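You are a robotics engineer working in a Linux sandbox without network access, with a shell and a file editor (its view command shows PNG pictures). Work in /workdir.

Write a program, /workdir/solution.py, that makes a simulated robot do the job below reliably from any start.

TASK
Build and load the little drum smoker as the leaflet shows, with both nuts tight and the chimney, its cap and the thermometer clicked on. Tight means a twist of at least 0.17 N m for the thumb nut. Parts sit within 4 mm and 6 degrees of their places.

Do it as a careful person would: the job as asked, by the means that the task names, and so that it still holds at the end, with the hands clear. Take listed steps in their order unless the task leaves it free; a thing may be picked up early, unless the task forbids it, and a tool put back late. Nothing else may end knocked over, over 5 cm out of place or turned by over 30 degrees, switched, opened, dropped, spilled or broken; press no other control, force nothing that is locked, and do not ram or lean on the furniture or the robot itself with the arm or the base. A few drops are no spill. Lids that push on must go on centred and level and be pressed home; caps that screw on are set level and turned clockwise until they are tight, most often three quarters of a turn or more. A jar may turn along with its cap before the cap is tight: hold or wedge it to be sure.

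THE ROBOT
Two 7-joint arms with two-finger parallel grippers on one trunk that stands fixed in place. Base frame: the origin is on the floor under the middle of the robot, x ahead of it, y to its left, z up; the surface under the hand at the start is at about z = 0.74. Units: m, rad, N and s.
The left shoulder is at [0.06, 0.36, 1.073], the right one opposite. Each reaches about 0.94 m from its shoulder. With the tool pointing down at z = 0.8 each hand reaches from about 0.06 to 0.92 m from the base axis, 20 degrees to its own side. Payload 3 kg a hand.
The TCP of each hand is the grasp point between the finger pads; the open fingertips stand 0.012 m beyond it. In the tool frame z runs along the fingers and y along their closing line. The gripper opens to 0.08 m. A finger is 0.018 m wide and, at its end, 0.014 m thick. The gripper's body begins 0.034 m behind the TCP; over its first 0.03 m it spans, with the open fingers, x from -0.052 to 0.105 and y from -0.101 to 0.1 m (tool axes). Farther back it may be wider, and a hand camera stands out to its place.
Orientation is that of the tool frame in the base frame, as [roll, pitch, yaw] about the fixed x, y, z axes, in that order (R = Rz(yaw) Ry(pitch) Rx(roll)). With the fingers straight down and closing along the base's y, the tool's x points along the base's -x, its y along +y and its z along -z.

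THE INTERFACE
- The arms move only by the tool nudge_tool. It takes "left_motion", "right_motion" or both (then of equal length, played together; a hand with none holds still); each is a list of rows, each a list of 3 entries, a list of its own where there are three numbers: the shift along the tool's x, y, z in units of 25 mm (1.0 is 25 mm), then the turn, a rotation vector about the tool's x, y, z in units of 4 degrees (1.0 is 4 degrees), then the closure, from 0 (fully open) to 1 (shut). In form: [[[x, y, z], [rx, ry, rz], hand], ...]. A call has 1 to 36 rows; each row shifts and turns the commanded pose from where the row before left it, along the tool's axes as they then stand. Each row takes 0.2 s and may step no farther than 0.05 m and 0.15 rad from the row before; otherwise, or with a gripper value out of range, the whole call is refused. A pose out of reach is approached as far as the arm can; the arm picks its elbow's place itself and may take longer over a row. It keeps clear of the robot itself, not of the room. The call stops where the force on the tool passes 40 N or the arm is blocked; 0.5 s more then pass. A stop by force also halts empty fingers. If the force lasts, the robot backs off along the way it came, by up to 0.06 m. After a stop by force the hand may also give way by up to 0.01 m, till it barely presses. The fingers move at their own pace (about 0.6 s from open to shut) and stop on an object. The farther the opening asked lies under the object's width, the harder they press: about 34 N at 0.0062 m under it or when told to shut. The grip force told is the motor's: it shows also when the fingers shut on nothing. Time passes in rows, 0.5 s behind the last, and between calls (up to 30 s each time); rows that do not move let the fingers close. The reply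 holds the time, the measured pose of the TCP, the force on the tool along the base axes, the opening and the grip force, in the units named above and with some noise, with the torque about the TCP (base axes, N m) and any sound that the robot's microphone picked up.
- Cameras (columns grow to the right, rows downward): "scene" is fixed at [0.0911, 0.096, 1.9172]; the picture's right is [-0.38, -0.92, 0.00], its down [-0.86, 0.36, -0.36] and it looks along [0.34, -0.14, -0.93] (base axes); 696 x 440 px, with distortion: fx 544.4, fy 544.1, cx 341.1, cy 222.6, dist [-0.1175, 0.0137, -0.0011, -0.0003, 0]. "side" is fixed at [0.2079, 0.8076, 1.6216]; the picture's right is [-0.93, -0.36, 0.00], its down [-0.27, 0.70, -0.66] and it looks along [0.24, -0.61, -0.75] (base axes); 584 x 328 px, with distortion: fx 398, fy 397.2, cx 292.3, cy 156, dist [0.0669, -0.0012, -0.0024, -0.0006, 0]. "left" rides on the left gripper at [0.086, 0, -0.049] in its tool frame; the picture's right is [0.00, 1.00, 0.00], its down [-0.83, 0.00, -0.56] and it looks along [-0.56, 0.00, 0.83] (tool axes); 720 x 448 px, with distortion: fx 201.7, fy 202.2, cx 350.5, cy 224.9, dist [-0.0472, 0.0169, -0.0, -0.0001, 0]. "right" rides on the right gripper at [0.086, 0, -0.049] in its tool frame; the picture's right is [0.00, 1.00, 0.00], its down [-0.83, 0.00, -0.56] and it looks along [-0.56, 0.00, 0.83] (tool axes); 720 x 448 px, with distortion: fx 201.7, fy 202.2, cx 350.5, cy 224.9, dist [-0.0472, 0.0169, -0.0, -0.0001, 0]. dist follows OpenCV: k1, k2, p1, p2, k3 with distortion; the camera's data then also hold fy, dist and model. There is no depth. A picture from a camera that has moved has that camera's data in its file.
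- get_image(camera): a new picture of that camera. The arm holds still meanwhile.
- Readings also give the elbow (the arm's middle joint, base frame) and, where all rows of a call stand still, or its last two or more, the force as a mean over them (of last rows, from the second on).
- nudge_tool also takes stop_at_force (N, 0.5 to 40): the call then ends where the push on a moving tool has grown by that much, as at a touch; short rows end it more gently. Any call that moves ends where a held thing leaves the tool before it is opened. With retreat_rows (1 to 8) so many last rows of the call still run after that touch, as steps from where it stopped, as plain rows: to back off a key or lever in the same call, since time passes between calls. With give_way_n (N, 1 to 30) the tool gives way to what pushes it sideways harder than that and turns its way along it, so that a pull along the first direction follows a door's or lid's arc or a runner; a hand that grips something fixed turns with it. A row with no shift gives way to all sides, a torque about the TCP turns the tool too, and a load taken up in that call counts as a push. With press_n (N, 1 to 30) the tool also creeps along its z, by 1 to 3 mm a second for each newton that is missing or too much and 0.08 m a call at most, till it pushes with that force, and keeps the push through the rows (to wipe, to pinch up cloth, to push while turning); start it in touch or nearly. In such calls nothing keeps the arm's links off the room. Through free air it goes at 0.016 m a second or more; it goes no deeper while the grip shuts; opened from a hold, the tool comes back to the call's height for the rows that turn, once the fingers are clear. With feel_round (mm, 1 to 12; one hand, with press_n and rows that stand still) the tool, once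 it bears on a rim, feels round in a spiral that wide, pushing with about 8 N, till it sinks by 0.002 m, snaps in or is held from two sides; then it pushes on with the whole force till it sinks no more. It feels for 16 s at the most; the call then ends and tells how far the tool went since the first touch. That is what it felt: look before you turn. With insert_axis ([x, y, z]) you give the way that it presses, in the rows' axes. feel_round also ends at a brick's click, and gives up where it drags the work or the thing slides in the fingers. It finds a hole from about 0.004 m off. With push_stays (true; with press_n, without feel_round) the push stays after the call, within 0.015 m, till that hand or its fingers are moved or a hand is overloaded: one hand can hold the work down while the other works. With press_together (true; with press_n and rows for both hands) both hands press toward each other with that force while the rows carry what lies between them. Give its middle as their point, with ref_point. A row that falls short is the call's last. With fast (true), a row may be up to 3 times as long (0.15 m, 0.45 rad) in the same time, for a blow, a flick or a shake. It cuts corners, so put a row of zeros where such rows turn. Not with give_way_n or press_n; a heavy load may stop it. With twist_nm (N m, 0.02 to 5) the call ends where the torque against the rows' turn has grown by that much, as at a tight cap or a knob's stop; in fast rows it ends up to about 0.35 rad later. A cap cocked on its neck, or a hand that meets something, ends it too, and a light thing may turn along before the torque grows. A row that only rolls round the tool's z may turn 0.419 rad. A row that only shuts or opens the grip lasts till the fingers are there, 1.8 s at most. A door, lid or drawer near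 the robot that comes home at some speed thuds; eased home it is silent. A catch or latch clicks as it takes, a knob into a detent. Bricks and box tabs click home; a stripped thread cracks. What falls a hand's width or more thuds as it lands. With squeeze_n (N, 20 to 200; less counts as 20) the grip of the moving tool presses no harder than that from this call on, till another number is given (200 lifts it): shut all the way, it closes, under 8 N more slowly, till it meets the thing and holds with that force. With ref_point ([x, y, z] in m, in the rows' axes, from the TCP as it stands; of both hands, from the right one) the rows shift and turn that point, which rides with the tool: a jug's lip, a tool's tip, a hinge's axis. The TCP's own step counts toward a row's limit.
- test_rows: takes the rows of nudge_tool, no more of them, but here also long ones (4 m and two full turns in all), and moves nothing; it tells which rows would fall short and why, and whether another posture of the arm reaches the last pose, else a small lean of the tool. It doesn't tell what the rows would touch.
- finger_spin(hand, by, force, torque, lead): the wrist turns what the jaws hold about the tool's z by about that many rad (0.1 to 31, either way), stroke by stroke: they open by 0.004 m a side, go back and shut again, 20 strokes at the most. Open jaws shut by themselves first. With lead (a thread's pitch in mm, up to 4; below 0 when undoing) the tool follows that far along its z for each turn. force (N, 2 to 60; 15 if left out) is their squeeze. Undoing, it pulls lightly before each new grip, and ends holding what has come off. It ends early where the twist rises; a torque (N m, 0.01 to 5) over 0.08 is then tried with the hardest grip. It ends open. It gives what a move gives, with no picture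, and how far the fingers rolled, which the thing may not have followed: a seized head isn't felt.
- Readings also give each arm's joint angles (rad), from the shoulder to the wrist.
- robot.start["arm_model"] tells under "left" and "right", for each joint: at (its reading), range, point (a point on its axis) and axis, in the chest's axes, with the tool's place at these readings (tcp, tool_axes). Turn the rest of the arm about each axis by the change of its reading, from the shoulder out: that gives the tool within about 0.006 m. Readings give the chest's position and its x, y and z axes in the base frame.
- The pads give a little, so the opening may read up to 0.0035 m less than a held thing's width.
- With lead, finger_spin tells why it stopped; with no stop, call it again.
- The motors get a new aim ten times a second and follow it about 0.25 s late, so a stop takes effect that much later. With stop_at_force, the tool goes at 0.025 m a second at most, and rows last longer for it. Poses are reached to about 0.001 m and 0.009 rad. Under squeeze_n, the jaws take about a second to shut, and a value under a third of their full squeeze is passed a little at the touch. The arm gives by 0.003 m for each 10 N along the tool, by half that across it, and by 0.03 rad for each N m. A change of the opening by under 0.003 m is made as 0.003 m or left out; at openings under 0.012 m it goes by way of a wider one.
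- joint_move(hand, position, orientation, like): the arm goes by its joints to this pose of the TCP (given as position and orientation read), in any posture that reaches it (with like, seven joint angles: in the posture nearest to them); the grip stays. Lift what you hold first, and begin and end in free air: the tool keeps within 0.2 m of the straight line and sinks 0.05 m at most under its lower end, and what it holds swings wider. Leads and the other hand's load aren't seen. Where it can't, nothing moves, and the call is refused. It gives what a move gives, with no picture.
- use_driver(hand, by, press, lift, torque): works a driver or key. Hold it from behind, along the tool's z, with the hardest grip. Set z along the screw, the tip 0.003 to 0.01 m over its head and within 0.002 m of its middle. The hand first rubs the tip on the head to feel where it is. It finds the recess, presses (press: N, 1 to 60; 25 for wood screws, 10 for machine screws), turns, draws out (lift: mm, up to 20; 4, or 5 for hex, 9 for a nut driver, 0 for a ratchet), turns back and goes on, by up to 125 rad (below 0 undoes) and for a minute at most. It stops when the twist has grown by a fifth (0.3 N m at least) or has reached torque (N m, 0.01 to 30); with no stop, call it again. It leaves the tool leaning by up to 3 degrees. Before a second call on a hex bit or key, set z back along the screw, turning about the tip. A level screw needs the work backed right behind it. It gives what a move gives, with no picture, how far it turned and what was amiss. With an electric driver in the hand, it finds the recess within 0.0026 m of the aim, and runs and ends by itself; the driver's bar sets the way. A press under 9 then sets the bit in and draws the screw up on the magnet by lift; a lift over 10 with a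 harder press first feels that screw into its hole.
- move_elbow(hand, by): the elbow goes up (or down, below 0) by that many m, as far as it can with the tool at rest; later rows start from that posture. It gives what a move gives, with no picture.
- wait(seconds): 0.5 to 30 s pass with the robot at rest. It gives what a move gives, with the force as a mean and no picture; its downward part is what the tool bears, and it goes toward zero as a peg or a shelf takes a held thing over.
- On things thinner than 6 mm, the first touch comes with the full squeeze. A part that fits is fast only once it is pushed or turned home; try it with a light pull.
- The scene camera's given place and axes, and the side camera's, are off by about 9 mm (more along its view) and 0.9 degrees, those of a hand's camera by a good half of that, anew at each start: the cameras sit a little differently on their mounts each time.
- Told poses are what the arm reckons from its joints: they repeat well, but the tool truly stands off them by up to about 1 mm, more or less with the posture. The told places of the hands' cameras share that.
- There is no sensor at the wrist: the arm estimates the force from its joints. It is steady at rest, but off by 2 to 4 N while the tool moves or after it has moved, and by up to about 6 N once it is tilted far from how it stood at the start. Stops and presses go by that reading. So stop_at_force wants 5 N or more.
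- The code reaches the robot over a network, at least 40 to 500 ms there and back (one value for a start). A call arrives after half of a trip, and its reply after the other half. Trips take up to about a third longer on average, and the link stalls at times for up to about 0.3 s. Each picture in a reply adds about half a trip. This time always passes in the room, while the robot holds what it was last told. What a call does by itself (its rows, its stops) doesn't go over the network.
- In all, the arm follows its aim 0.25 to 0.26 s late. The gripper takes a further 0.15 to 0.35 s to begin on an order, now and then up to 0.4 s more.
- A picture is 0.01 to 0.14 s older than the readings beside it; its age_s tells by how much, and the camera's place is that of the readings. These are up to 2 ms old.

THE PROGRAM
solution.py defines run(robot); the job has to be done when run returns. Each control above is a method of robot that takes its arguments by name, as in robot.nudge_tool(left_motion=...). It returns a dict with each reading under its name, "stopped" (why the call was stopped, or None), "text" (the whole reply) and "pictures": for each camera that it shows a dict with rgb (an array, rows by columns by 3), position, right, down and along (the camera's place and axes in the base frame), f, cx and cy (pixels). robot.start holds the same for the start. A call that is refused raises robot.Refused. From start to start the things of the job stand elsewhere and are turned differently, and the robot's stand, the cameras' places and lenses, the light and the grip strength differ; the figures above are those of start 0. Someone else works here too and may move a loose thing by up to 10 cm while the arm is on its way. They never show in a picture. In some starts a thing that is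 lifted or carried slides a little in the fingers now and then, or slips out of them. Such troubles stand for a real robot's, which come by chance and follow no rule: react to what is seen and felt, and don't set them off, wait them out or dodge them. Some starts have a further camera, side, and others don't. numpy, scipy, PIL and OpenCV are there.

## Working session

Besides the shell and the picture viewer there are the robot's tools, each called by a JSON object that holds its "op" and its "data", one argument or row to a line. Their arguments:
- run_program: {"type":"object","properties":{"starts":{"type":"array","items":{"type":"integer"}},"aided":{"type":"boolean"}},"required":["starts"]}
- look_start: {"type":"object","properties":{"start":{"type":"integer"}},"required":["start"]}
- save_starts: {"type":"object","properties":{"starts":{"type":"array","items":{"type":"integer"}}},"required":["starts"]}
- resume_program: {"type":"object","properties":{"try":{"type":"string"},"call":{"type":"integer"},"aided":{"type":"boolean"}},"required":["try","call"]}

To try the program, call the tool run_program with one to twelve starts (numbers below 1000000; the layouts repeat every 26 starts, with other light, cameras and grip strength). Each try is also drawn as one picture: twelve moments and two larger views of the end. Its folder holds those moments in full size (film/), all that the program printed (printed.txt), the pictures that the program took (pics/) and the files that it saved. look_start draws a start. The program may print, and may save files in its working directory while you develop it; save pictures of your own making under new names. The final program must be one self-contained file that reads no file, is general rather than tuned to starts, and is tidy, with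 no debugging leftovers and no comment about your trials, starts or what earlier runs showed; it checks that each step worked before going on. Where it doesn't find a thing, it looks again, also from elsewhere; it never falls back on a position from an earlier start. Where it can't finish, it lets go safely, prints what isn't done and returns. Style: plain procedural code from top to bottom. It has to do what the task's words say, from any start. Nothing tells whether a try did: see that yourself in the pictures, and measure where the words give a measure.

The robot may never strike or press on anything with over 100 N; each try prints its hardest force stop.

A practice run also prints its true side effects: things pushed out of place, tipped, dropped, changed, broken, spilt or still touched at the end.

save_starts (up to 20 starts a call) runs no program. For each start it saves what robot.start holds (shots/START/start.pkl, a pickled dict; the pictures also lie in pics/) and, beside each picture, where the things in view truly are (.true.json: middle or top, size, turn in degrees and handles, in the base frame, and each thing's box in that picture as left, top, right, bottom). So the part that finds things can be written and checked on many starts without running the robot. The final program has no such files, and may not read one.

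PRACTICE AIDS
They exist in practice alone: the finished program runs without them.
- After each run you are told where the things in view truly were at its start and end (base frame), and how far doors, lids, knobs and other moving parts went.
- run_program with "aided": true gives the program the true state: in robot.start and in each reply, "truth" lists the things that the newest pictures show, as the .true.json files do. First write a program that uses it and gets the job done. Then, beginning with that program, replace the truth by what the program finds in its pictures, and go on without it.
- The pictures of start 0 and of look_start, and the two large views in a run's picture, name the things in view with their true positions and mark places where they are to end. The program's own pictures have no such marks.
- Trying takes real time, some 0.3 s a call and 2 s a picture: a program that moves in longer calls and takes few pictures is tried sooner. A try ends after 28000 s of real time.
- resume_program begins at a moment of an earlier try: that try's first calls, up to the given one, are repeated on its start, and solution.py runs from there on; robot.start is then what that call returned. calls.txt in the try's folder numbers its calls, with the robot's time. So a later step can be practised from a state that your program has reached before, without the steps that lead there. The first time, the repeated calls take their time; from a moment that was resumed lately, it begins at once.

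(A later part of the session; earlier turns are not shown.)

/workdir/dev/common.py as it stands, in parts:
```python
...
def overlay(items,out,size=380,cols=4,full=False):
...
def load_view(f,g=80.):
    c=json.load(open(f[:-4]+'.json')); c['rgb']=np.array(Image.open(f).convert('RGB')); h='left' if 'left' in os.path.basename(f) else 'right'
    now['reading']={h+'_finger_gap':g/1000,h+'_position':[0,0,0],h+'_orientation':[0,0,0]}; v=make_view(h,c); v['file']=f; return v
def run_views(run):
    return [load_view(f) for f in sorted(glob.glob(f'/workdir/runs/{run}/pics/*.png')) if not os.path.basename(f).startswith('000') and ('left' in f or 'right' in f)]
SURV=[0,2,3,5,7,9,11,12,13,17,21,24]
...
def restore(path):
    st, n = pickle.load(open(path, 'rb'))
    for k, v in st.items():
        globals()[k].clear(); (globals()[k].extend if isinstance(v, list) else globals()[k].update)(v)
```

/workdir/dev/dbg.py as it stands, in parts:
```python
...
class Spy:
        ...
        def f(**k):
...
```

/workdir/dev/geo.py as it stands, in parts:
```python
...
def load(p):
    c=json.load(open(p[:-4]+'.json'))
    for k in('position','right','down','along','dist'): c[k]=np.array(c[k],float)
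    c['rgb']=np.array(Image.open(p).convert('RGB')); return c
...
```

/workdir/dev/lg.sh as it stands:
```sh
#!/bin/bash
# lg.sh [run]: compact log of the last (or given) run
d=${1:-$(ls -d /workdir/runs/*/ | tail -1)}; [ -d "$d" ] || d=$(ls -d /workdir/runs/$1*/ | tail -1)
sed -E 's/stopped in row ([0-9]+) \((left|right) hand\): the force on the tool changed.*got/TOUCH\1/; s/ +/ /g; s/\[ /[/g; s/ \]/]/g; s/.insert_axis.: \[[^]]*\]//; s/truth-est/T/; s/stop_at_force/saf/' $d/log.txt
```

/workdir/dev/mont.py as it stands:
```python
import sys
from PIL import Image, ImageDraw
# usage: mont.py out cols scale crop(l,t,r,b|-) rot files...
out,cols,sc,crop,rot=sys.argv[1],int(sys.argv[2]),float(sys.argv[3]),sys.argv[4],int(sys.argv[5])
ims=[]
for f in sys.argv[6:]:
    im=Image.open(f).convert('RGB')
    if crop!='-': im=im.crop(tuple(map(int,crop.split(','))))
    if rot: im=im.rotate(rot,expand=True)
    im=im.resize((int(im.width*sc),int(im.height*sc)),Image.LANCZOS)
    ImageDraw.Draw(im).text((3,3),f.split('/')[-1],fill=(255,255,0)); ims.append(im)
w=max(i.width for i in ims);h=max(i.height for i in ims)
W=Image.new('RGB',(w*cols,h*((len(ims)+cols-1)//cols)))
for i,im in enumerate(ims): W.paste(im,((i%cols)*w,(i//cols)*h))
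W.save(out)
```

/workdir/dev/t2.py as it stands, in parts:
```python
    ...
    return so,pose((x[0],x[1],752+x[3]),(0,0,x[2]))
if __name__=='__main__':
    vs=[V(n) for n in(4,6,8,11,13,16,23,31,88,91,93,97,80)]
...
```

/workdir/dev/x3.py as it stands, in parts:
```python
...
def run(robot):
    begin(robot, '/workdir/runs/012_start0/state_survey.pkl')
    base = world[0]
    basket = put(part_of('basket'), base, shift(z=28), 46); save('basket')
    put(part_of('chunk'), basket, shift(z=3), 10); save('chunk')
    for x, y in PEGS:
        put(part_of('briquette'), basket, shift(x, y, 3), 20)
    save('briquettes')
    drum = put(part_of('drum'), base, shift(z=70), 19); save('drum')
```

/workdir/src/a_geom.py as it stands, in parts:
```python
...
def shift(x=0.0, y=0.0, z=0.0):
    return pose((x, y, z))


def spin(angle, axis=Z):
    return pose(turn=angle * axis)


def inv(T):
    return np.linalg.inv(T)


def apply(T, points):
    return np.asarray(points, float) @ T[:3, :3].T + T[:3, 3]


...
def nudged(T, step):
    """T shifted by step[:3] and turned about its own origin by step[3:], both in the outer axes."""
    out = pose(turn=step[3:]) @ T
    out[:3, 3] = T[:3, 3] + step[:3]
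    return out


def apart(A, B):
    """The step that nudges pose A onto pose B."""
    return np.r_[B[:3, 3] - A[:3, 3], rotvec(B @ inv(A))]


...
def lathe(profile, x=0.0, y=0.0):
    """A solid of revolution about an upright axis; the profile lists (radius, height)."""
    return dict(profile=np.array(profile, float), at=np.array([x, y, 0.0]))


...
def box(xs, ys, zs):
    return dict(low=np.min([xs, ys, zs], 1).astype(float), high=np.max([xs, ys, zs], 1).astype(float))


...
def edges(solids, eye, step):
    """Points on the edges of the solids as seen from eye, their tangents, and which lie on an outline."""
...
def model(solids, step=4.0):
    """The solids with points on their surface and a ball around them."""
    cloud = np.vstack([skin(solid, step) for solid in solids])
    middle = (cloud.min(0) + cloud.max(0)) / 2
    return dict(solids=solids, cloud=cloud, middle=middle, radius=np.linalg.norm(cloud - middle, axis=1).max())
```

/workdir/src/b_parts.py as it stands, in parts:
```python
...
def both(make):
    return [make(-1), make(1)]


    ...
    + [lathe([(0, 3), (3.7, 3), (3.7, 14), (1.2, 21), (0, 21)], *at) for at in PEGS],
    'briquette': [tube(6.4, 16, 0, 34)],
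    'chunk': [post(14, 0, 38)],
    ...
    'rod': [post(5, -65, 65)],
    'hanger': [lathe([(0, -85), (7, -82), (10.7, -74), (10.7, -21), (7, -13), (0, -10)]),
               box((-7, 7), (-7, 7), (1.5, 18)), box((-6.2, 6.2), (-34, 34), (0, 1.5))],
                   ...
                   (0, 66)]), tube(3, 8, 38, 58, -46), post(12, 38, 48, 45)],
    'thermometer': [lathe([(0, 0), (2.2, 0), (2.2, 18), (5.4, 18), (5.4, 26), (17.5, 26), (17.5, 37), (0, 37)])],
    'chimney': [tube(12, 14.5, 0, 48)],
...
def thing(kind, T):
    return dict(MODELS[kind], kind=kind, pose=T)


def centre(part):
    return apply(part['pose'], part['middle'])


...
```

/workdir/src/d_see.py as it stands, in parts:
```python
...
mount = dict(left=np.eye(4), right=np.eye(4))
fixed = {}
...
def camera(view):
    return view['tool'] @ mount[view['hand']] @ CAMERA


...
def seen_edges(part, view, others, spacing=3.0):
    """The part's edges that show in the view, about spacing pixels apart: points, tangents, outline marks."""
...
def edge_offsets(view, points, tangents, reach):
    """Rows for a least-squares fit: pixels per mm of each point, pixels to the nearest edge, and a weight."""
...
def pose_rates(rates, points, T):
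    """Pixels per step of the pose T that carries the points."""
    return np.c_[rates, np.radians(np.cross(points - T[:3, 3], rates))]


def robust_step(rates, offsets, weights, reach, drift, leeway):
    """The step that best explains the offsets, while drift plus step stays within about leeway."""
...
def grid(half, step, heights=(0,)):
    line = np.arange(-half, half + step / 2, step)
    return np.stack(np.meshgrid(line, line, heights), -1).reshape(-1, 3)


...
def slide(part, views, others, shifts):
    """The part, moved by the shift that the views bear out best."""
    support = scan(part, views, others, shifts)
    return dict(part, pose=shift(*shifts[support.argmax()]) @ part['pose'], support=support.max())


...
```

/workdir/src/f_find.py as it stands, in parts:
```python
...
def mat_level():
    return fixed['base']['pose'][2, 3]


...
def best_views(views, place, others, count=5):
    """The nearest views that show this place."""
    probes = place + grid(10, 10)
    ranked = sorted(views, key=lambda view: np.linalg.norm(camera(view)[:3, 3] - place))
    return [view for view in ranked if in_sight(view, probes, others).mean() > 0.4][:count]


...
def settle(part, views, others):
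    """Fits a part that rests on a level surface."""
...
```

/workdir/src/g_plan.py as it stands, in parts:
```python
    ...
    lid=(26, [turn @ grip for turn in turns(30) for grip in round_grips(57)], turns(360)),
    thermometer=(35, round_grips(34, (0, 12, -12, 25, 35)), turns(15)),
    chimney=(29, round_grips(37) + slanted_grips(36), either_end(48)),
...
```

View /workdir/v/a.png

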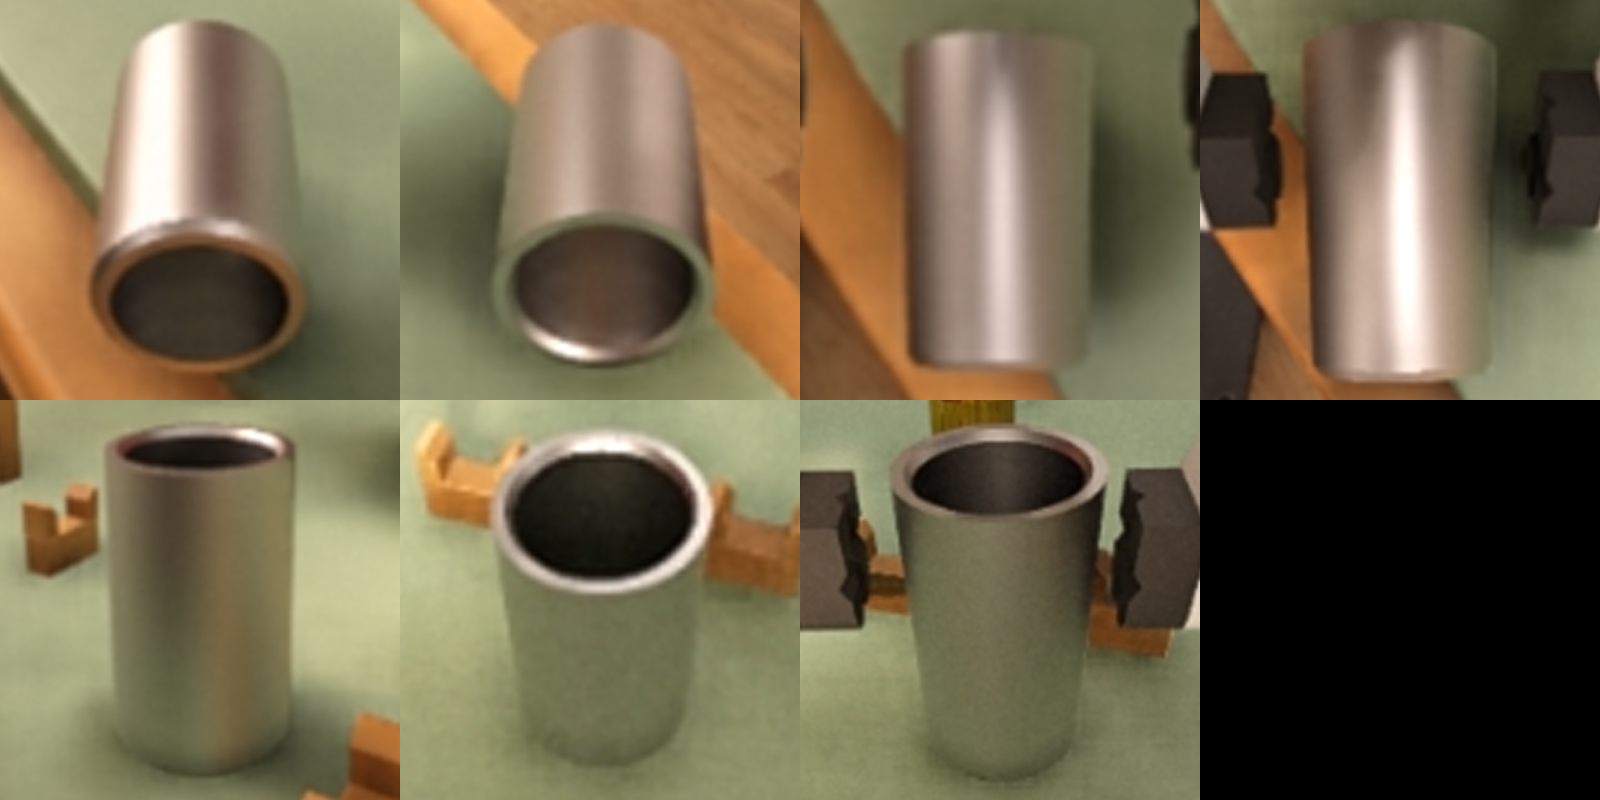

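```bash
cd /workdir
for r in 014 015 016 023 024; do echo $r $(ls runs/${r}_start0/pics/*.png | xargs -n1 basename | sed 's/.png//' | tr '\n' ' '); done; dev/lg.sh 014 | grep -E "^(above|at|load|set|host|   now| now)" | cut -c1-150 | head -60; dev/lg.sh 023 | grep -E "^(above|at|load|set|host|down)" | cut -c1-150 | head -60
```

```text
014 055_right 058_right 063_right 074_right 080_left 084_right 087_right 089_right 093_right 095_right 100_right 111_right 116_left 118_left 123_left 133_left 137_left 139_left 144_left 151_left 156_right 158_right 163_right 171_right 174_right 176_right 181_right 191_right 195_left 197_left 203_left 213_left
015 214_left 217_right 220_right 224_right 229_right 233_right 238_right 244_right 249_right 254_right
016 215_left 217_left 219_left 224_left 233_left 240_left 242_left
023 215_left 218_left 220_left 222_left 226_left 228_left 232_left 241_left 244_left 246_left 251_left 260_left 263_left 266_left 270_left 280_left 283_left 285_left 289_left 299_left 302_left 304_left 309_left 316_left 319_left 322_left 326_left 335_left 339_right 341_right 345_right 353_right
024 354_right 358_left 360_left 364_left 369_left 375_left 380_left
above basket [361.8 -178.2 0.3] l0.2 y2.9 s0.70 T [-0.3 -0.3 -0.7] tilt 0 yaw 93.0 [0.7 0.2 0.4 -0.1 -0. -0.1]
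at basket [361.7 -178.2 0.2] l0.1 y2.9 s0.69 T [-0.3 -0.4 -0.7] tilt 0 yaw 93.0 [-0. 0.1 -0. -0. -0.1 -0.]
load [0.2 0. -0.1 -0. 0.1 -0.1] 0.68 in hand [0.7 0.1 18.3] was basket [0.6 1.3 87.] l0.5 y-0.5 s0.00 T [-0.3 -0.6 -0.4] tilt 1 yaw 90.0
 now basket [0.7 1.1 87.1] l0.5 y-0.5 s0.68 T [-0.2 -0.5 -0.5] tilt 1 yaw 90.0
host [0.7 0.5 0.1 -0. 0. -0.] 0.6300014223339311
set basket [-0.7 0.7 28.5] l0.3 y-0.3 s0.66 T [0.1 0. -0.9] tilt 0 yaw 90.0 [0.1 0.2 0.4 -0.2 0.2 -0.3]
above chunk [254.9 -160.6 -0.7] l0.0 y-89.9 s0.01 T [-2.8 -90.2 0.8] tilt 0 yaw -75.0 [0.3 3. -0. -0. 0. 0.]
above chunk [344.5 -163.1 -1.3] l0.1 y60.1 s0.84 T [-0.4 -0.6 1.4] tilt 0 yaw -75.0 [0.4 0.4 -0.5 0. -0. 0.]
at chunk [344.7 -163. -0.8] l0.1 y60.1 s1.00 T [-0.4 -0.4 0.9] tilt 0 yaw -75.0 [0. -0.2 0.5 0. -0. 0.]
load [-1.3 0. -0.1 0.6 1.4 -0.] 0.74 in hand [-1.2 0. 28.6] was chunk [-1.8 0.6 53.8] l0.5 y60.1 s0.00 T [0.1 -1. 1.3] tilt 1 yaw -75.0
 now chunk [-2.9 1.3 53.9] l1.7 y60.1 s0.74 T [-0.6 -2.7 1.2] tilt 1 yaw -75.0
host [0.1 0.3 -0. -0. -0. 0.] 0.6751320531177444
set chunk [-0.3 0.3 29.6] l1.1 y60.0 s0.69 T [-0.1 -1.5 1.5] tilt 0 yaw -75.0 [-0.6 -0.7 -1.9 0.4 -1.3 0.2]
above briquette [194.3 -227.3 1.2] l0.0 y-89.9 s0.74 T [1. -1.7 -1.1] tilt 0 yaw -10.0 [-0.3 1.7 0.7 0. 0. 0.]
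at briquette [193.9 -227.4 0.9] l0.0 y-89.9 s0.71 T [1.1 -2.1 -0.8] tilt 0 yaw -10.0 [-0.1 0.4 -0.3 -0. 0. -0.]
load [-2.6 0.2 0.9 0.1 0.8 -0.] 0.48 in hand [3.5 0.1 29.6] was briquette [0.3 42.9 61.5] l0.6 y-0.4 s0.00 T [3. -0.2 -0.4] tilt 0 yaw 80.0
 now briquette [0.1 45.5 61.1] l1.0 y-0.4 s0.48 T [0.1 -0.4 -0.1] tilt 0 yaw 80.0
host [-0.7 -0.9 0.1 0. -0. 0.1] 0.6952965199408484
set briquette [1.2 41.5 31.2] l1.1 y-0.0 s0.49 T [0.2 -0.4 -0.1] tilt 0 yaw 80.0 [-0.5 -0.8 -0.4 -0.7 0.4 0.2]
above briquette [218.6 -66.4 1.3] l0.0 y-89.9 s0.78 T [1. -1.5 -1.2] tilt 0 yaw -143.0 [-0.4 1.5 1.6 -0. 0. 0.]
at briquette [218.1 -66.4 1.1] l0.0 y-89.9 s0.74 T [1.1 -2.1 -1.] tilt 0 yaw -143.0 [-0. 0.5 -0.2 0. 0. -0.]
load [-3.6 0. 0.9 0.4 0.6 -0.] 0.58 in hand [-3.4 -0.1 28.7] was briquette [-43.2 -0.1 62.3] l0.8 y-89.7 s0.00 T [0.8 -1.5 -1.2] tilt 1 yaw -143.0
 now briquette [-39.6 -0.1 61.5] l1.1 y-89.7 s0.58 T [0.7 2.2 -0.4] tilt 1 yaw -143.0
host [-1.1 -0.7 -0.1 -0. 0. 0.] 0.6816780115052764
set briquette [-43.5 -0.2 30.9] l1.0 y-90.3 s0.62 T [0.2 2. 0.3] tilt 0 yaw -144.0 [-0.1 1.5 -0.5 -0.8 -0.4 -0.]
above briquette [194.2 49.5 -1.1] l0.0 y-14.9 s0.73 T [-0.8 -0.1 1.1] tilt 0 yaw -124.0 [1.4 -0.3 -0.7 -0. 0. -0.]
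at briquette [194.7 49.1 -0.3] l0.1 y-14.9 s0.71 T [-0.4 0.4 0.3] tilt 0 yaw -124.0 [-0.4 -0.4 0.8 0. 0. -0.]
load [-0.9 0. 0.3 0.3 0.9 -0.] 0.49 in hand [-1.3 0. 26.8] was briquette [-2.1 -40.4 64.6] l0.3 y-0.8 s0.00 T [-0.7 -0.4 0.5] tilt 0 yaw -110.0
 now briquette [-2.1 -39.4 64.3] l0.8 y-0.8 s0.49 T [-1.9 -0.5 0.8] tilt 0 yaw -110.0
host [-0.2 1.3 -0.1 0. 0. 0.] 0.664146639877409
set briquette [-1.6 -41.2 30.3] l0.5 y-0.3 s0.45 T [-1. 0. 0.8] tilt 0 yaw -110.0 [0.3 -0.6 -1.3 -0.2 -0.1 -0.]
above briquette [193.9 109.2 -0.1] l2.6 y30.1 s0.78 T [0.2 -0.2 0.1] tilt 0 yaw -84.0 [0.5 -0.1 0.5 0.3 -0.9 0.]
at briquette [194.1 108.7 0.3] l2.7 y30.1 s0.73 T [0.7 0. -0.3] tilt 0 yaw -84.0 [-0.5 -0.2 0.4 0. -0.1 0.]
load [-1.3 0. 0.3 -0.2 3.2 0.] 0.58 in hand [-0.7 -0.1 27.9] was briquette [42.4 -0.8 63.] l0.3 y90.2 s0.00 T [0.6 0.2 0.1] tilt 3 yaw -24.0
 now briquette [41. -0.8 62.7] l2.9 y90.2 s0.58 T [0.5 -2.1 0.4] tilt 3 yaw -24.0
host [-0.5 0.3 -0.3 -0. 0. -0.] 0.4526925670031506
set briquette [42.7 0.9 30.6] l0.5 y89.5 s0.70 T [0.9 -0.7 0.5] tilt 0 yaw -25.0 [0.9 -1.7 -0.8 -0.3 0. -0.3]
above drum [-401.2 -111.6 0.7] l0.2 y-3.5 s0.69 T [0.9 -0.4 -0.5] tilt 0 yaw -4.0 [0.2 0.1 -0.1 -0.3 -0.3 0.2]
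at drum [-401.2 -111.7 0.6] l0.1 y-3.5 s0.71 T [0.9 -0.4 -0.4] tilt 0 yaw -4.0 [-0.1 0. -0.1 0. 0.1 0.]
load [0. 0.3 0.5 -0.2 0.1 0.2] 0.67 in hand [0.8 -73.4 107.4] was drum [-1.3 -1.2 99.7] l0.5 y-90.0 s0.00 T [1.7 0.6 -0.6] tilt 0 yaw -90.0
 now drum [-1.3 -0.9 99.2] l0.4 y-90.2 s0.67 T [1.5 0.7 -0.1] tilt 0 yaw -90.0
host [-0.2 -0.7 -0.1 0. -0. -0.] 0.5783413357564224
set drum [0.3 -0.4 70.9] l0.1 y-89.6 s0.64 T [1.2 0. -0.8] tilt 0 yaw -90.0 [-0.1 0.4 1. -0. 0.1 0.4]
host [-0.4 -0.2 -0.3 0. 0.1 -0.2] 0.6605683213429062
above rod [-62.4 -209.1 14.7] l90.0 y-90.0 s0.58 T [4.3 2.2 0.5] tilt 12 yaw -90.0 [-3.8 -2.3 0.2 -0. -0. -0.]
at rod [-62.5 -209.1 15.1] l90.0 y-90.0 s0.41 T [4.3 2.1 0.2] tilt 12 yaw -90.0 [0. 0.1 0.4 -0. -0. 0.]
load [0.9 0. -0.3 -0. 0.5 -0.2] 0.89 in hand [1.3 0. 4.8] was rod [1.4 14.6 208.4] l90.1 y146.1 s0.00 T [0.6 2.4 -0.] tilt 16 yaw -90.0
host [0.1 0.1 0.1 0. -0. 0.] 0.6675212703302442
down False [-9.9 0.1 11.6 0.1 0.1 0.2]
down False [0.4 -0.2 11. -0.2 -0.3 -0.3]
down True [0.7 -0.5 -0.1 -0. 0.1 -0.3]
set rod [-0.3 23.8 172.5] l90.5 y119.7 s0.70 T [1.3 1.6 0.8] tilt 15 yaw -90.0 [0. 0.5 -0.4 0.5 0.1 -0.1]
above rod [-62.3 -154.4 16.5] l90.0 y0.1 s0.60 T [4.5 2.3 -1.3] tilt 13 yaw -90.0 [-4.1 -3.3 0.3 0. 0. -0.]
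at rod [-63.3 -154.5 18.1] l90.0 y-0.1 s0.57 T [4.6 1.4 -2.9] tilt 13 yaw -90.0 [-0.1 0.9 1.6 -0. -0. 0.1]
load [-0.9 -0. 3.7 -0. 0. -0.1] 0.86 in hand [-20.5 -0. 9.1] was rod [0.6 -13.4 208.8] l89.8 y-178.2 s0.00 T [0.5 1.4 -2.5] tilt 4 yaw -90.0
host [0. 0.2 0.1 0. -0. 0.] 0.7068747168041594
down False [9.5 -0. 11.6 0.2 -0.2 -0.1]
down False [0.4 -0.2 11.1 -0.1 0.1 0.5]
down True [0.2 -0.1 2.4 -0.1 0.1 -0.1]
set rod [0.4 -24.6 175.3] l89.6 y-178.1 s0.59 T [0.8 1. -2.1] tilt 15 yaw -90.0 [-0.5 0.1 2.3 -0.4 0.1 -1.2]
above hanger [-204.9 -79.6 98.8] l0.2 y-0.2 s0.56 T [0.3 -0.3 -0.2] tilt 0 yaw 0.0 [0.3 0.1 -0.7 -0.1 -0.2 0.7]
at hanger [-204.8 -79.5 99.] l0.2 y-0.2 s0.60 T [0.4 -0.1 -0.4] tilt 0 yaw 0.0 [0. -0.1 0.2 -0.1 0.2 0.]
load [-5.1 -0. 3.3 -0.2 2.7 0.1] 0.60 in hand [-8.4 0. 19.4] was hanger [42.1 0. 279.2] l0.3 y-89.6 s0.00 T [1.3 1. 0.5] tilt 0 yaw -89.0
host [-0.3 -0.2 -0.1 0. -0. -0.] 0.6556200448708495
down True [0.2 -0.4 0.7 -0.3 -0.2 0.1]
set hanger [43.5 0.3 178.7] l0.7 y-89.7 s0.64 T [1.3 0.1 0.2] tilt 0 yaw -89.0 [0.2 -1.2 0.8 0.7 0.1 0.]
above hanger [-204.8 -39.2 98.9] l0.2 y0.2 s0.52 T [0.2 0. -0.1] tilt 0 yaw 0.0 [0.4 -0. -0.6 -0.1 -0.1 0.1]
at hanger [-204.9 -39.1 98.8] l0.1 y0.5 s0.60 T [0. -0.2 -0.1] tilt 0 yaw 0.0 [0.1 0.1 -0.1 0.2 -0.1 0.3]
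load [-3.5 -0.1 2.7 0.1 1.8 0.5] 0.61 in hand [-6.4 -0.1 18.5] was hanger [13.3 1.3 278.7] l0.2 y-89.7 s0.00 T [1.2 0.5 0.1] tilt 0 yaw -90.0
host [0.1 0. -0.2 0. -0. 0.] 0.6526500243628833
down True [0.1 -0.3 0.5 -0.1 0. 0.1]
set hanger [15. -0.8 178.5] l0.5 y-90.1 s0.60 T [1.2 0.7 0.6] tilt 0 yaw -90.0 [-0.7 -0.7 0.5 0.5 -0.1 -0.3]
above hanger [-205. 0.3 99.5] l0.3 y0.0 s0.67 T [0.8 -0.1 -0.6] tilt 0 yaw 0.0 [-0.2 -0.1 0. -0.1 0.1 0.]
at hanger [-204.9 -0.1 100.1] l0.2 y0.1 s0.63 T [1.2 -0.1 -1.2] tilt 0 yaw 0.0 [-0.5 -0.1 0.6 0.1 -0.1 0.1]
load [-6.2 -0.1 3.2 0.4 2.8 0.2] 0.59 in hand [-1.7 -0.1 19.7] was hanger [-13.5 0.1 278.9] l0.1 y-89.6 s0.00 T [0.2 -0.4 0.1] tilt 0 yaw -90.0
host [0. 0.3 0.2 0. -0. -0.] 0.780389344815092
down True [0.3 -0.4 1.7 -0.1 -0.2 0.2]
set hanger [-13.1 -0.9 179.6] l0.6 y-90.1 s0.62 T [1.2 0.2 -0.8] tilt 0 yaw -90.0 [-0.6 -0.6 1.6 0.6 -0. -0.4]
above hanger [-204.8 40.4 98.8] l0.1 y0.1 s0.55 T [0.5 -0.1 -0.2] tilt 0 yaw 0.0 [-0.1 -0.1 -0.3 -0. -0. 0.]
at hanger [-204.9 40.4 99.] l0.1 y-0.1 s0.57 T [0.5 -0.2 -0.4] tilt 0 yaw 0.0 [0.1 0.1 0.2 0. 0.1 -0.2]
load [-5.6 0. 3.9 0.1 2.4 0.3] 0.50 in hand [-9.2 -0. 19.4] was hanger [-40.9 -0.7 279.7] l0.2 y-89.8 s0.00 T [1. -0. 0.1] tilt 0 yaw -90.0
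host [-0.2 -0. -0.3 0. 0. 0.] 0.742871697545035
down True [-0. -0.3 1.4 -0.1 0.2 -0.1]
set hanger [-41.1 -1. 179.] l0.6 y-89.4 s0.61 T [1.5 0.3 -0.] tilt 0 yaw -89.0 [-0.6 -0.6 1.1 0.5 -0.1 0.4]
above lid [367.9 92.1 -0.] l1.1 y-145.9 s0.77 T [0.5 -0.2 1.] tilt 0 yaw -146.0 [0.3 0.5 -0.1 0.7 -1.4 0.]
at lid [367.9 92.2 0.5] l0.2 y-145.9 s0.67 T [-0. -0.5 0.4] tilt 0 yaw -146.0 [0. 0. 0.5 -0.6 0.8 -0.]
load [0. 0.1 -0.3 -0.2 0.1 -0.2] 0.66 in hand [0.1 0.1 56.8] was lid [-0.1 -1.5 205.6] l0.3 y-89.8 s0.00 T [1. -0.2 -0.1] tilt 0 yaw -90.0
host [0.5 -0.1 -0. 0. 0. 0.1] 0.546283510559775
down True [0.1 0.6 3.2 0.1 -0. -0.2]
set lid [-0.8 -0.1 182.] l0.2 y-89.8 s0.79 T [1.1 -1. 0.6] tilt 0 yaw -90.0 [0.1 1.1 3.1 0.1 -0.1 -0.2]
```

```bash
cd /workdir && R=runs; python dev/mont.py v/a.png 4 2.0 265,110,465,350 180 $R/014_start0/pics/{095_right,100_right,118_left,123_left}.png $R/016_start0/pics/{219_left,224_left}.png $R/023_start0/pics/{266_left,270_left}.png $R/024_start0/pics/{360_left,364_left}.png $R/025_start0/pics/{410_right,414_right}.png
```

```text
(no output)
```

View /workdir/v/a.png

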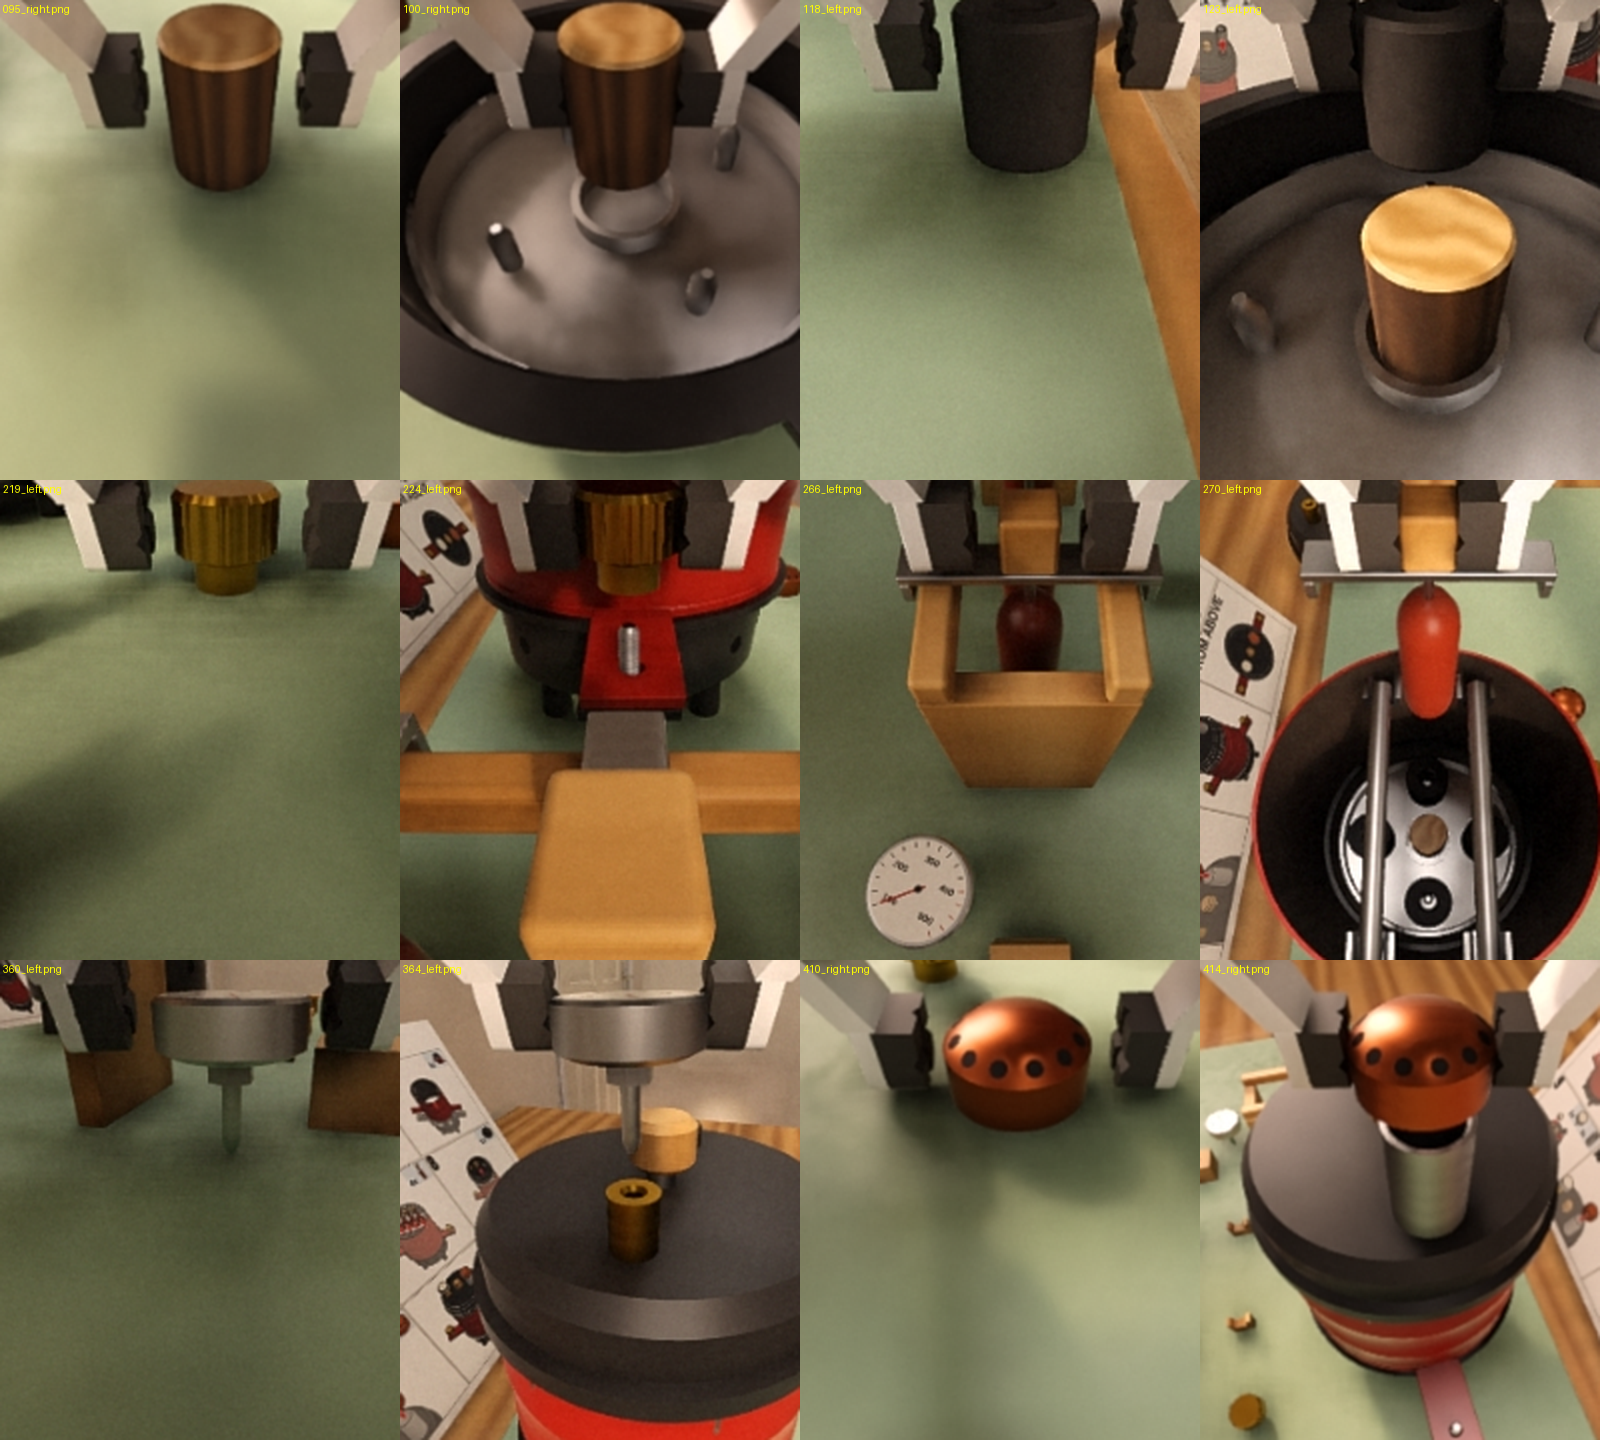

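```bash
cd /workdir && cat > dev/shape.py <<'E'
from common import *
restore('/workdir/runs/012_start0/state_survey.pkl')
surv=run_views('012_start0'); W0=list(world); R='/workdir/runs/'
def V(f,g): return load_view(R+f.replace('/','_start0/pics/')+'.png',g)
def near(kind,xy): return min([p for p in W0 if p['kind']==kind],key=lambda p:np.linalg.norm(apply(inv(fixed['base']['pose']),p['pose'][:3,3])[:2]-xy))
def mk(kind,solids,T): return dict(model(solids,8),kind=kind,pose=T)
def shapefit(kind,make,p,insts,sig=1.0):
    p=np.array(p,float); p0=p.copy(); Ts=[T.copy() for T,*_ in insts]; T0=[T.copy() for T in Ts]
    lee=np.r_[np.full(len(p),sig),np.concatenate([l for *_,l in insts])]
    for reach in 3,3,2,2,2,1.5,1.5:
        rows_=[]
        for i,(_,views,others,_) in enumerate(insts):
            part=mk(kind,make(*p),Ts[i])
            for v in views:
                P,t,_=seen_edges(part,v,others,2)
                if not len(P): continue
                Pw=apply(Ts[i],P); rates,off,w=edge_offsets(v,Pw,t@Ts[i][:3,:3].T,reach)
                eye=apply(inv(Ts[i]),camera(v)[:3,3]); step=max(2*np.linalg.norm(eye)/v['focal'][0],part['radius']/25); J=[]
                for k in range(len(p)):
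                    Q=edges(make(*(p+0.02*np.eye(len(p))[k])),eye,step)[0]; d=Q[KDTree(Q).query(P)[1]]-P
                    d-=t*(d*t).sum(1,keepdims=True); d[np.linalg.norm(d,axis=1)>0.1]=0
                    J.append(((d@Ts[i][:3,:3].T)*rates).sum(1)/0.02)
                rows_.append((np.c_[np.array(J).T,np.kron(np.eye(len(insts))[i],pose_rates(rates,Pw,Ts[i]))],off,w))
        drift=np.r_[p-p0,np.concatenate([apart(a,b) for a,b in zip(T0,Ts)])]
        s=robust_step(*map(np.concatenate,zip(*rows_)),reach,drift,lee); p+=s[:len(p)]
        Ts=[nudged(T,d) for T,d in zip(Ts,s[len(p):].reshape(-1,6))]
    print(kind,p,'\n',np.array([apart(a,b) for a,b in zip(T0,Ts)])[:,:3].round(1).tolist())
    return [(v,[mk(kind,make(*p),T)]) for T,(_,views,*_) in zip(Ts,insts) for v in views[:2]]
def inst(kind,xy,close,z=0,lee=(3,3,.3,.1,.1,.01),far=True):
    part=near(kind,xy); T=part['pose'].copy()
    if z is not None: T[2,3]=mat_level()+z
    others=[q for q in W0 if q is not part]
    return T,close+(best_views(surv,centre(part),others,5) if far else []),others,lee
if __name__=='__main__':
    out=[]
    out+=shapefit('briquette',lambda ri,ro,h,c:[lathe([(ri,0),(ro-c,0),(ro,c),(ro,h-c),(ro-c,h),(ri,h),(ri,0)])],[6.4,16,34,1.5],
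      [inst('briquette',(194,-227),[V('014/116_left',44),V('014/118_left',44)]),inst('briquette',(218,-66),[V('014/137_left',44),V('014/139_left',44)]),inst('briquette',(194,49),[V('014/156_right',44),V('014/158_right',44)])])[:4]
    T=fixed['base']['pose']@shift(344.5,-163,0)
    out+=shapefit('chunk',lambda ro,h,c:[lathe([(0,0),(ro-c,0),(ro,c),(ro,h-c),(ro-c,h),(0,h)])],[14,38,1],[(T,[V('014/093_right',40),V('014/095_right',40),V('014/084_right',80),V('014/087_right',80),V('014/089_right',80)],[],(3,3,.3,.1,.1,.01)),inst('chunk',(258,-160),[])])
    out+=shapefit('nut',lambda rb,hb,ro,h,c,c2:[lathe([(0,0),(rb,0),(rb,hb),(ro-c2,hb),(ro,hb+c2),(ro,h-c),(ro-c,h),(0,h)])],[7.5,8,12.4,21.5,1.5,1],
       [inst('nut',(55,-244),[V('016/217_left',37),V('016/219_left',37)]) if np.linalg.norm(camera(V('016/219_left',37))[:3,3]-centre(near('nut',(55,-244))))<120 and abs(apply(inv(fixed['base']['pose']),V('016/219_left',37)['tool'][:3,3])[1]+244)<20 else inst('nut',(60,-145),[V('016/217_left',37),V('016/219_left',37)])])
    out+=shapefit('thermometer',lambda r,tip,h1,rc,h2,ro,h,c:[lathe([(0,0),(0.6,0),(r,tip),(r,h1),(rc,h1),(rc,h2),(ro-c,h2),(ro,h2+c),(ro,h-c),(ro-c,h),(0,h)])],[2.2,4,18,5.4,26,17.5,37.5,1],[inst('thermometer',(-242,-158),[V('024/358_left',47),V('024/360_left',47)])])
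    out+=shapefit('cap',lambda ro,h1,a,b,c,d,h:[lathe([(0,0),(ro,0),(ro,h1),(16.5,a),(13.5,b),(10,c),(5,d),(0,h)])],[18.2,12,14.6,16.9,18.3,19.5,20],[inst('cap',(128,-131),[V('025/408_right',48),V('025/410_right',48)])])
    def hanger(r,top,bot,k,kh,bw,bl,t,lip):
        cap=[(0,1),(.5,.87),(.87,.5),(1,0)]
        return [lathe([(r*a,bot+r-r*b) for a,b in cap]+[(r*a,top-r+r*b) for a,b in cap[::-1]]),box((-k,k),(-k,k),(t,kh)),box((-bw,bw),(-bl,bl),(0,t))]
    out+=shapefit('hanger',hanger,[10.7,-10,-85,7,18,6.2,34,1.5,0],[inst('hanger',(-205,y),[V('023/%d_left'%a,26),V('023/%d_left'%b,26)],None,(3,3,1,.3,.3,1)) for y,a,b in ((-80,263,266),(-40,283,285),(0,302,304),(40,319,322))]+[(fixed['base']['pose']@shift(42.1,0,279.2)@spin(.4),[V('023/270_left',14)],[],(1,1,1,.5,.5,1))])[-3:]
    overlay(out,'/workdir/v/a.png',330,5)
E
cd dev && python shape.py
```

```text
briquette [ 6.66 16.35 34.72  1.65] 
 [[-0.4, -0.0, 0.1], [-0.5, 0.1, 0.2], [0.2, -0.1, 0.1]]
chunk [13.88 38.48  1.26] 
 [[-0.2, -0.5, 0.0], [-0.0, -0.1, 0.1]]
nut [ 7.62  8.54 12.36 22.85  1.69  1.05] 
 [[-0.0, -0.3, 0.3]]
thermometer [ 2.47  3.83 19.05  5.11 26.02 17.84 38.4   1.21] 
 [[-0.2, -0.5, 0.1]]
cap [18.1  13.41 14.57 17.22 18.3  19.5  20.  ] 
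 [[0.2, 0.2, 0.4]]
hanger [ 10.4  -11.66 -84.14   5.99  17.63   5.86  33.81   2.02   0.  ] 
 [[-0.1, -0.0, -0.5], [-0.2, -0.0, -0.3], [-0.4, -0.3, -0.1], [-0.5, -0.4, 0.1], [-0.2, 0.1, 0.1]]
```

View /workdir/v/a.png

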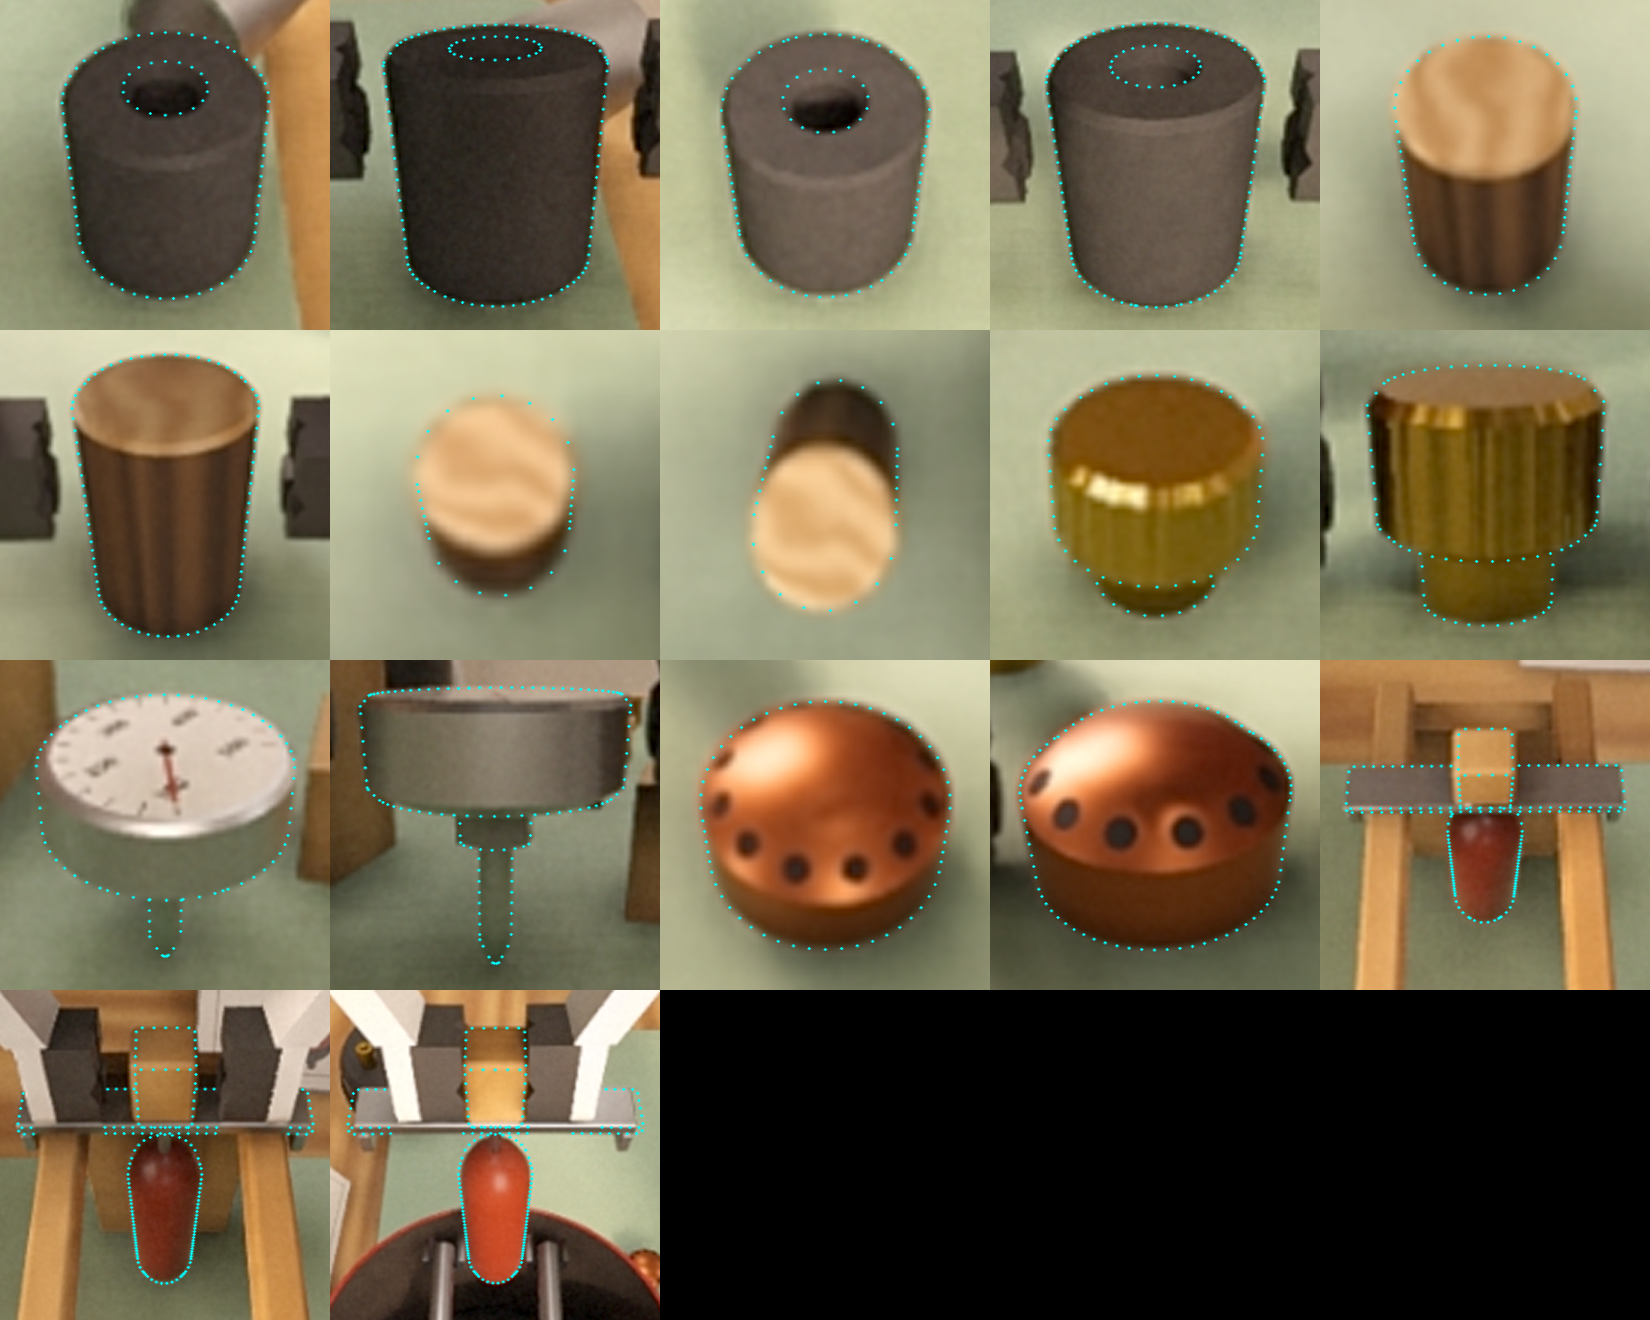

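```bash
cd /workdir && python - <<'E'
s=open('src/b_parts.py').read()
a=s.index("    'briquette':"); b=s.index("    'drum':")
s=s[:a]+"""    'briquette': [lathe([(6.6, 0), (14.7, 0), (16.3, 1.6), (16.3, 33), (13.9, 34.6), (6.6, 34.6), (6.6, 0)])],
    'chunk': [lathe([(0, 0), (12.7, 0), (13.9, 1.2), (13.9, 37.2), (12, 38.4), (0, 38.4)])],
"""+s[b:]
a=s.index("    'nut':"); b=s.index("    'rod':")
s=s[:a]+"""    'nut': [lathe([(0, 0), (7.6, 0), (7.6, 8.5), (11.3, 8.5), (12.4, 9.6), (12.4, 21.2), (10, 22.7), (0, 22.7)])],
"""+s[b:]
a=s.index("    'hanger':"); b=s.index("    'lid':")
s=s[:a]+"""    'hanger': [lathe([(0, -84), (5.2, -82.7), (9, -79), (10.4, -73.7), (10.4, -22), (9, -17), (5.2, -13), (0, -11.7)]),
               box((-6.2, 6.2), (-6.8, 6.8), (2, 17.6)), box((-5.9, 5.9), (-33.5, 33.5), (0, 2))]
    + both(lambda s: box((-5.9, 5.9), (s * 31, s * 33.5), (-4.5, 0))),
"""+s[b:]
a=s.index("    'thermometer':"); b=s.index("    'rack':")
s=s[:a]+"""    'thermometer': [lathe([(0, 0), (0.6, 0), (2.4, 3.8), (2.4, 19), (5.1, 19), (5.1, 26), (16.6, 26), (17.8, 27.2),
                           (17.8, 37.2), (16, 38.4), (0, 38.4)])],
    'chimney': [lathe([(13.5, 0), (14.5, 0), (14.5, 46.9), (12.9, 48), (11.9, 48), (11.9, 1.1), (13.5, 0)])],
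    'cap': [lathe([(0, 0), (18.1, 0), (18.1, 13.3), (16, 14.7), (13.5, 17), (10, 18.4), (5, 19.5), (0, 20)])],
"""+s[b:]
open('src/b_parts.py','w').write(s)
E
cat > dev/t25.py <<'E'
from common import *
import shape as S
restore('/workdir/runs/025_start0/state_stood.pkl')
P='/workdir/runs/025_start0/pics/'
T0=[p for p in pickle.load(open('/workdir/runs/023_start0/state_lid.pkl','rb'))[0]['world'] if p['kind']=='chimney'][0]['pose']
T1=[p for p in world if p['kind']=='chimney'][0]['pose']
F=shift(z=48)@spin(180,X)
T0=T0@F; T1=T1@F   # true orientation
def mk(ri,ro,h,a,b,c,d): return [lathe([(ri+a,0),(ro,0),(ro,h-d),(ro-c,h),(ri,h),(ri,b),(ri+a,0)])]
V=lambda f,g: load_view(P+f+'.png',g)
S.mount.update(mount)
out=[]
for p in [[11.9,14.5,48,1.6,1.1,1.6,1.1]]:
  for f,g,T in ('357_right',80,T0),('359_right',80,T0),('363_right',41,T0),('365_right',41,T0),('376_right',37,T1),('380_left',41,T1),('382_left',41,T1),('403_left',37,fixed['base']['pose']@shift(46.1,2.1,221.5)@F):
    v=V(f,g); r=[]
    for H in T,T@F:
        q=settle(dict(model(mk(*p)),kind='chimney',pose=H),[v],[]); r.append(q['support']); out.append((v,[q],'%s %.2f'%(f,q['support'])))
    print(f,np.round(r,2))
for f in '033','035','038','045','047':
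    v=load_view('/workdir/runs/005_start0/pics/%s_right.png'%f); r=[]
    for H in T0,T0@F:
        q=settle(slide(thing('chimney',H),[v],[],grid(4,1)),[v],[]); r.append(q['support'])
    print(f,np.round(r,2))
overlay(out,'/workdir/v/a.png',380,4)
E
cd dev && python t25.py
```

```text
357_right [0.67 0.64]
359_right [0.63 0.63]
363_right [0.61 0.59]
365_right [0.61 0.57]
376_right [0.51 0.5 ]
380_left [0.75 0.67]
382_left [0.68 0.45]
403_left [0.74 0.55]
033 [0.67 0.69]
035 [0.64 0.47]
038 [0.64 0.67]
045 [0.71 0.64]
047 [0.66 0.66]
```

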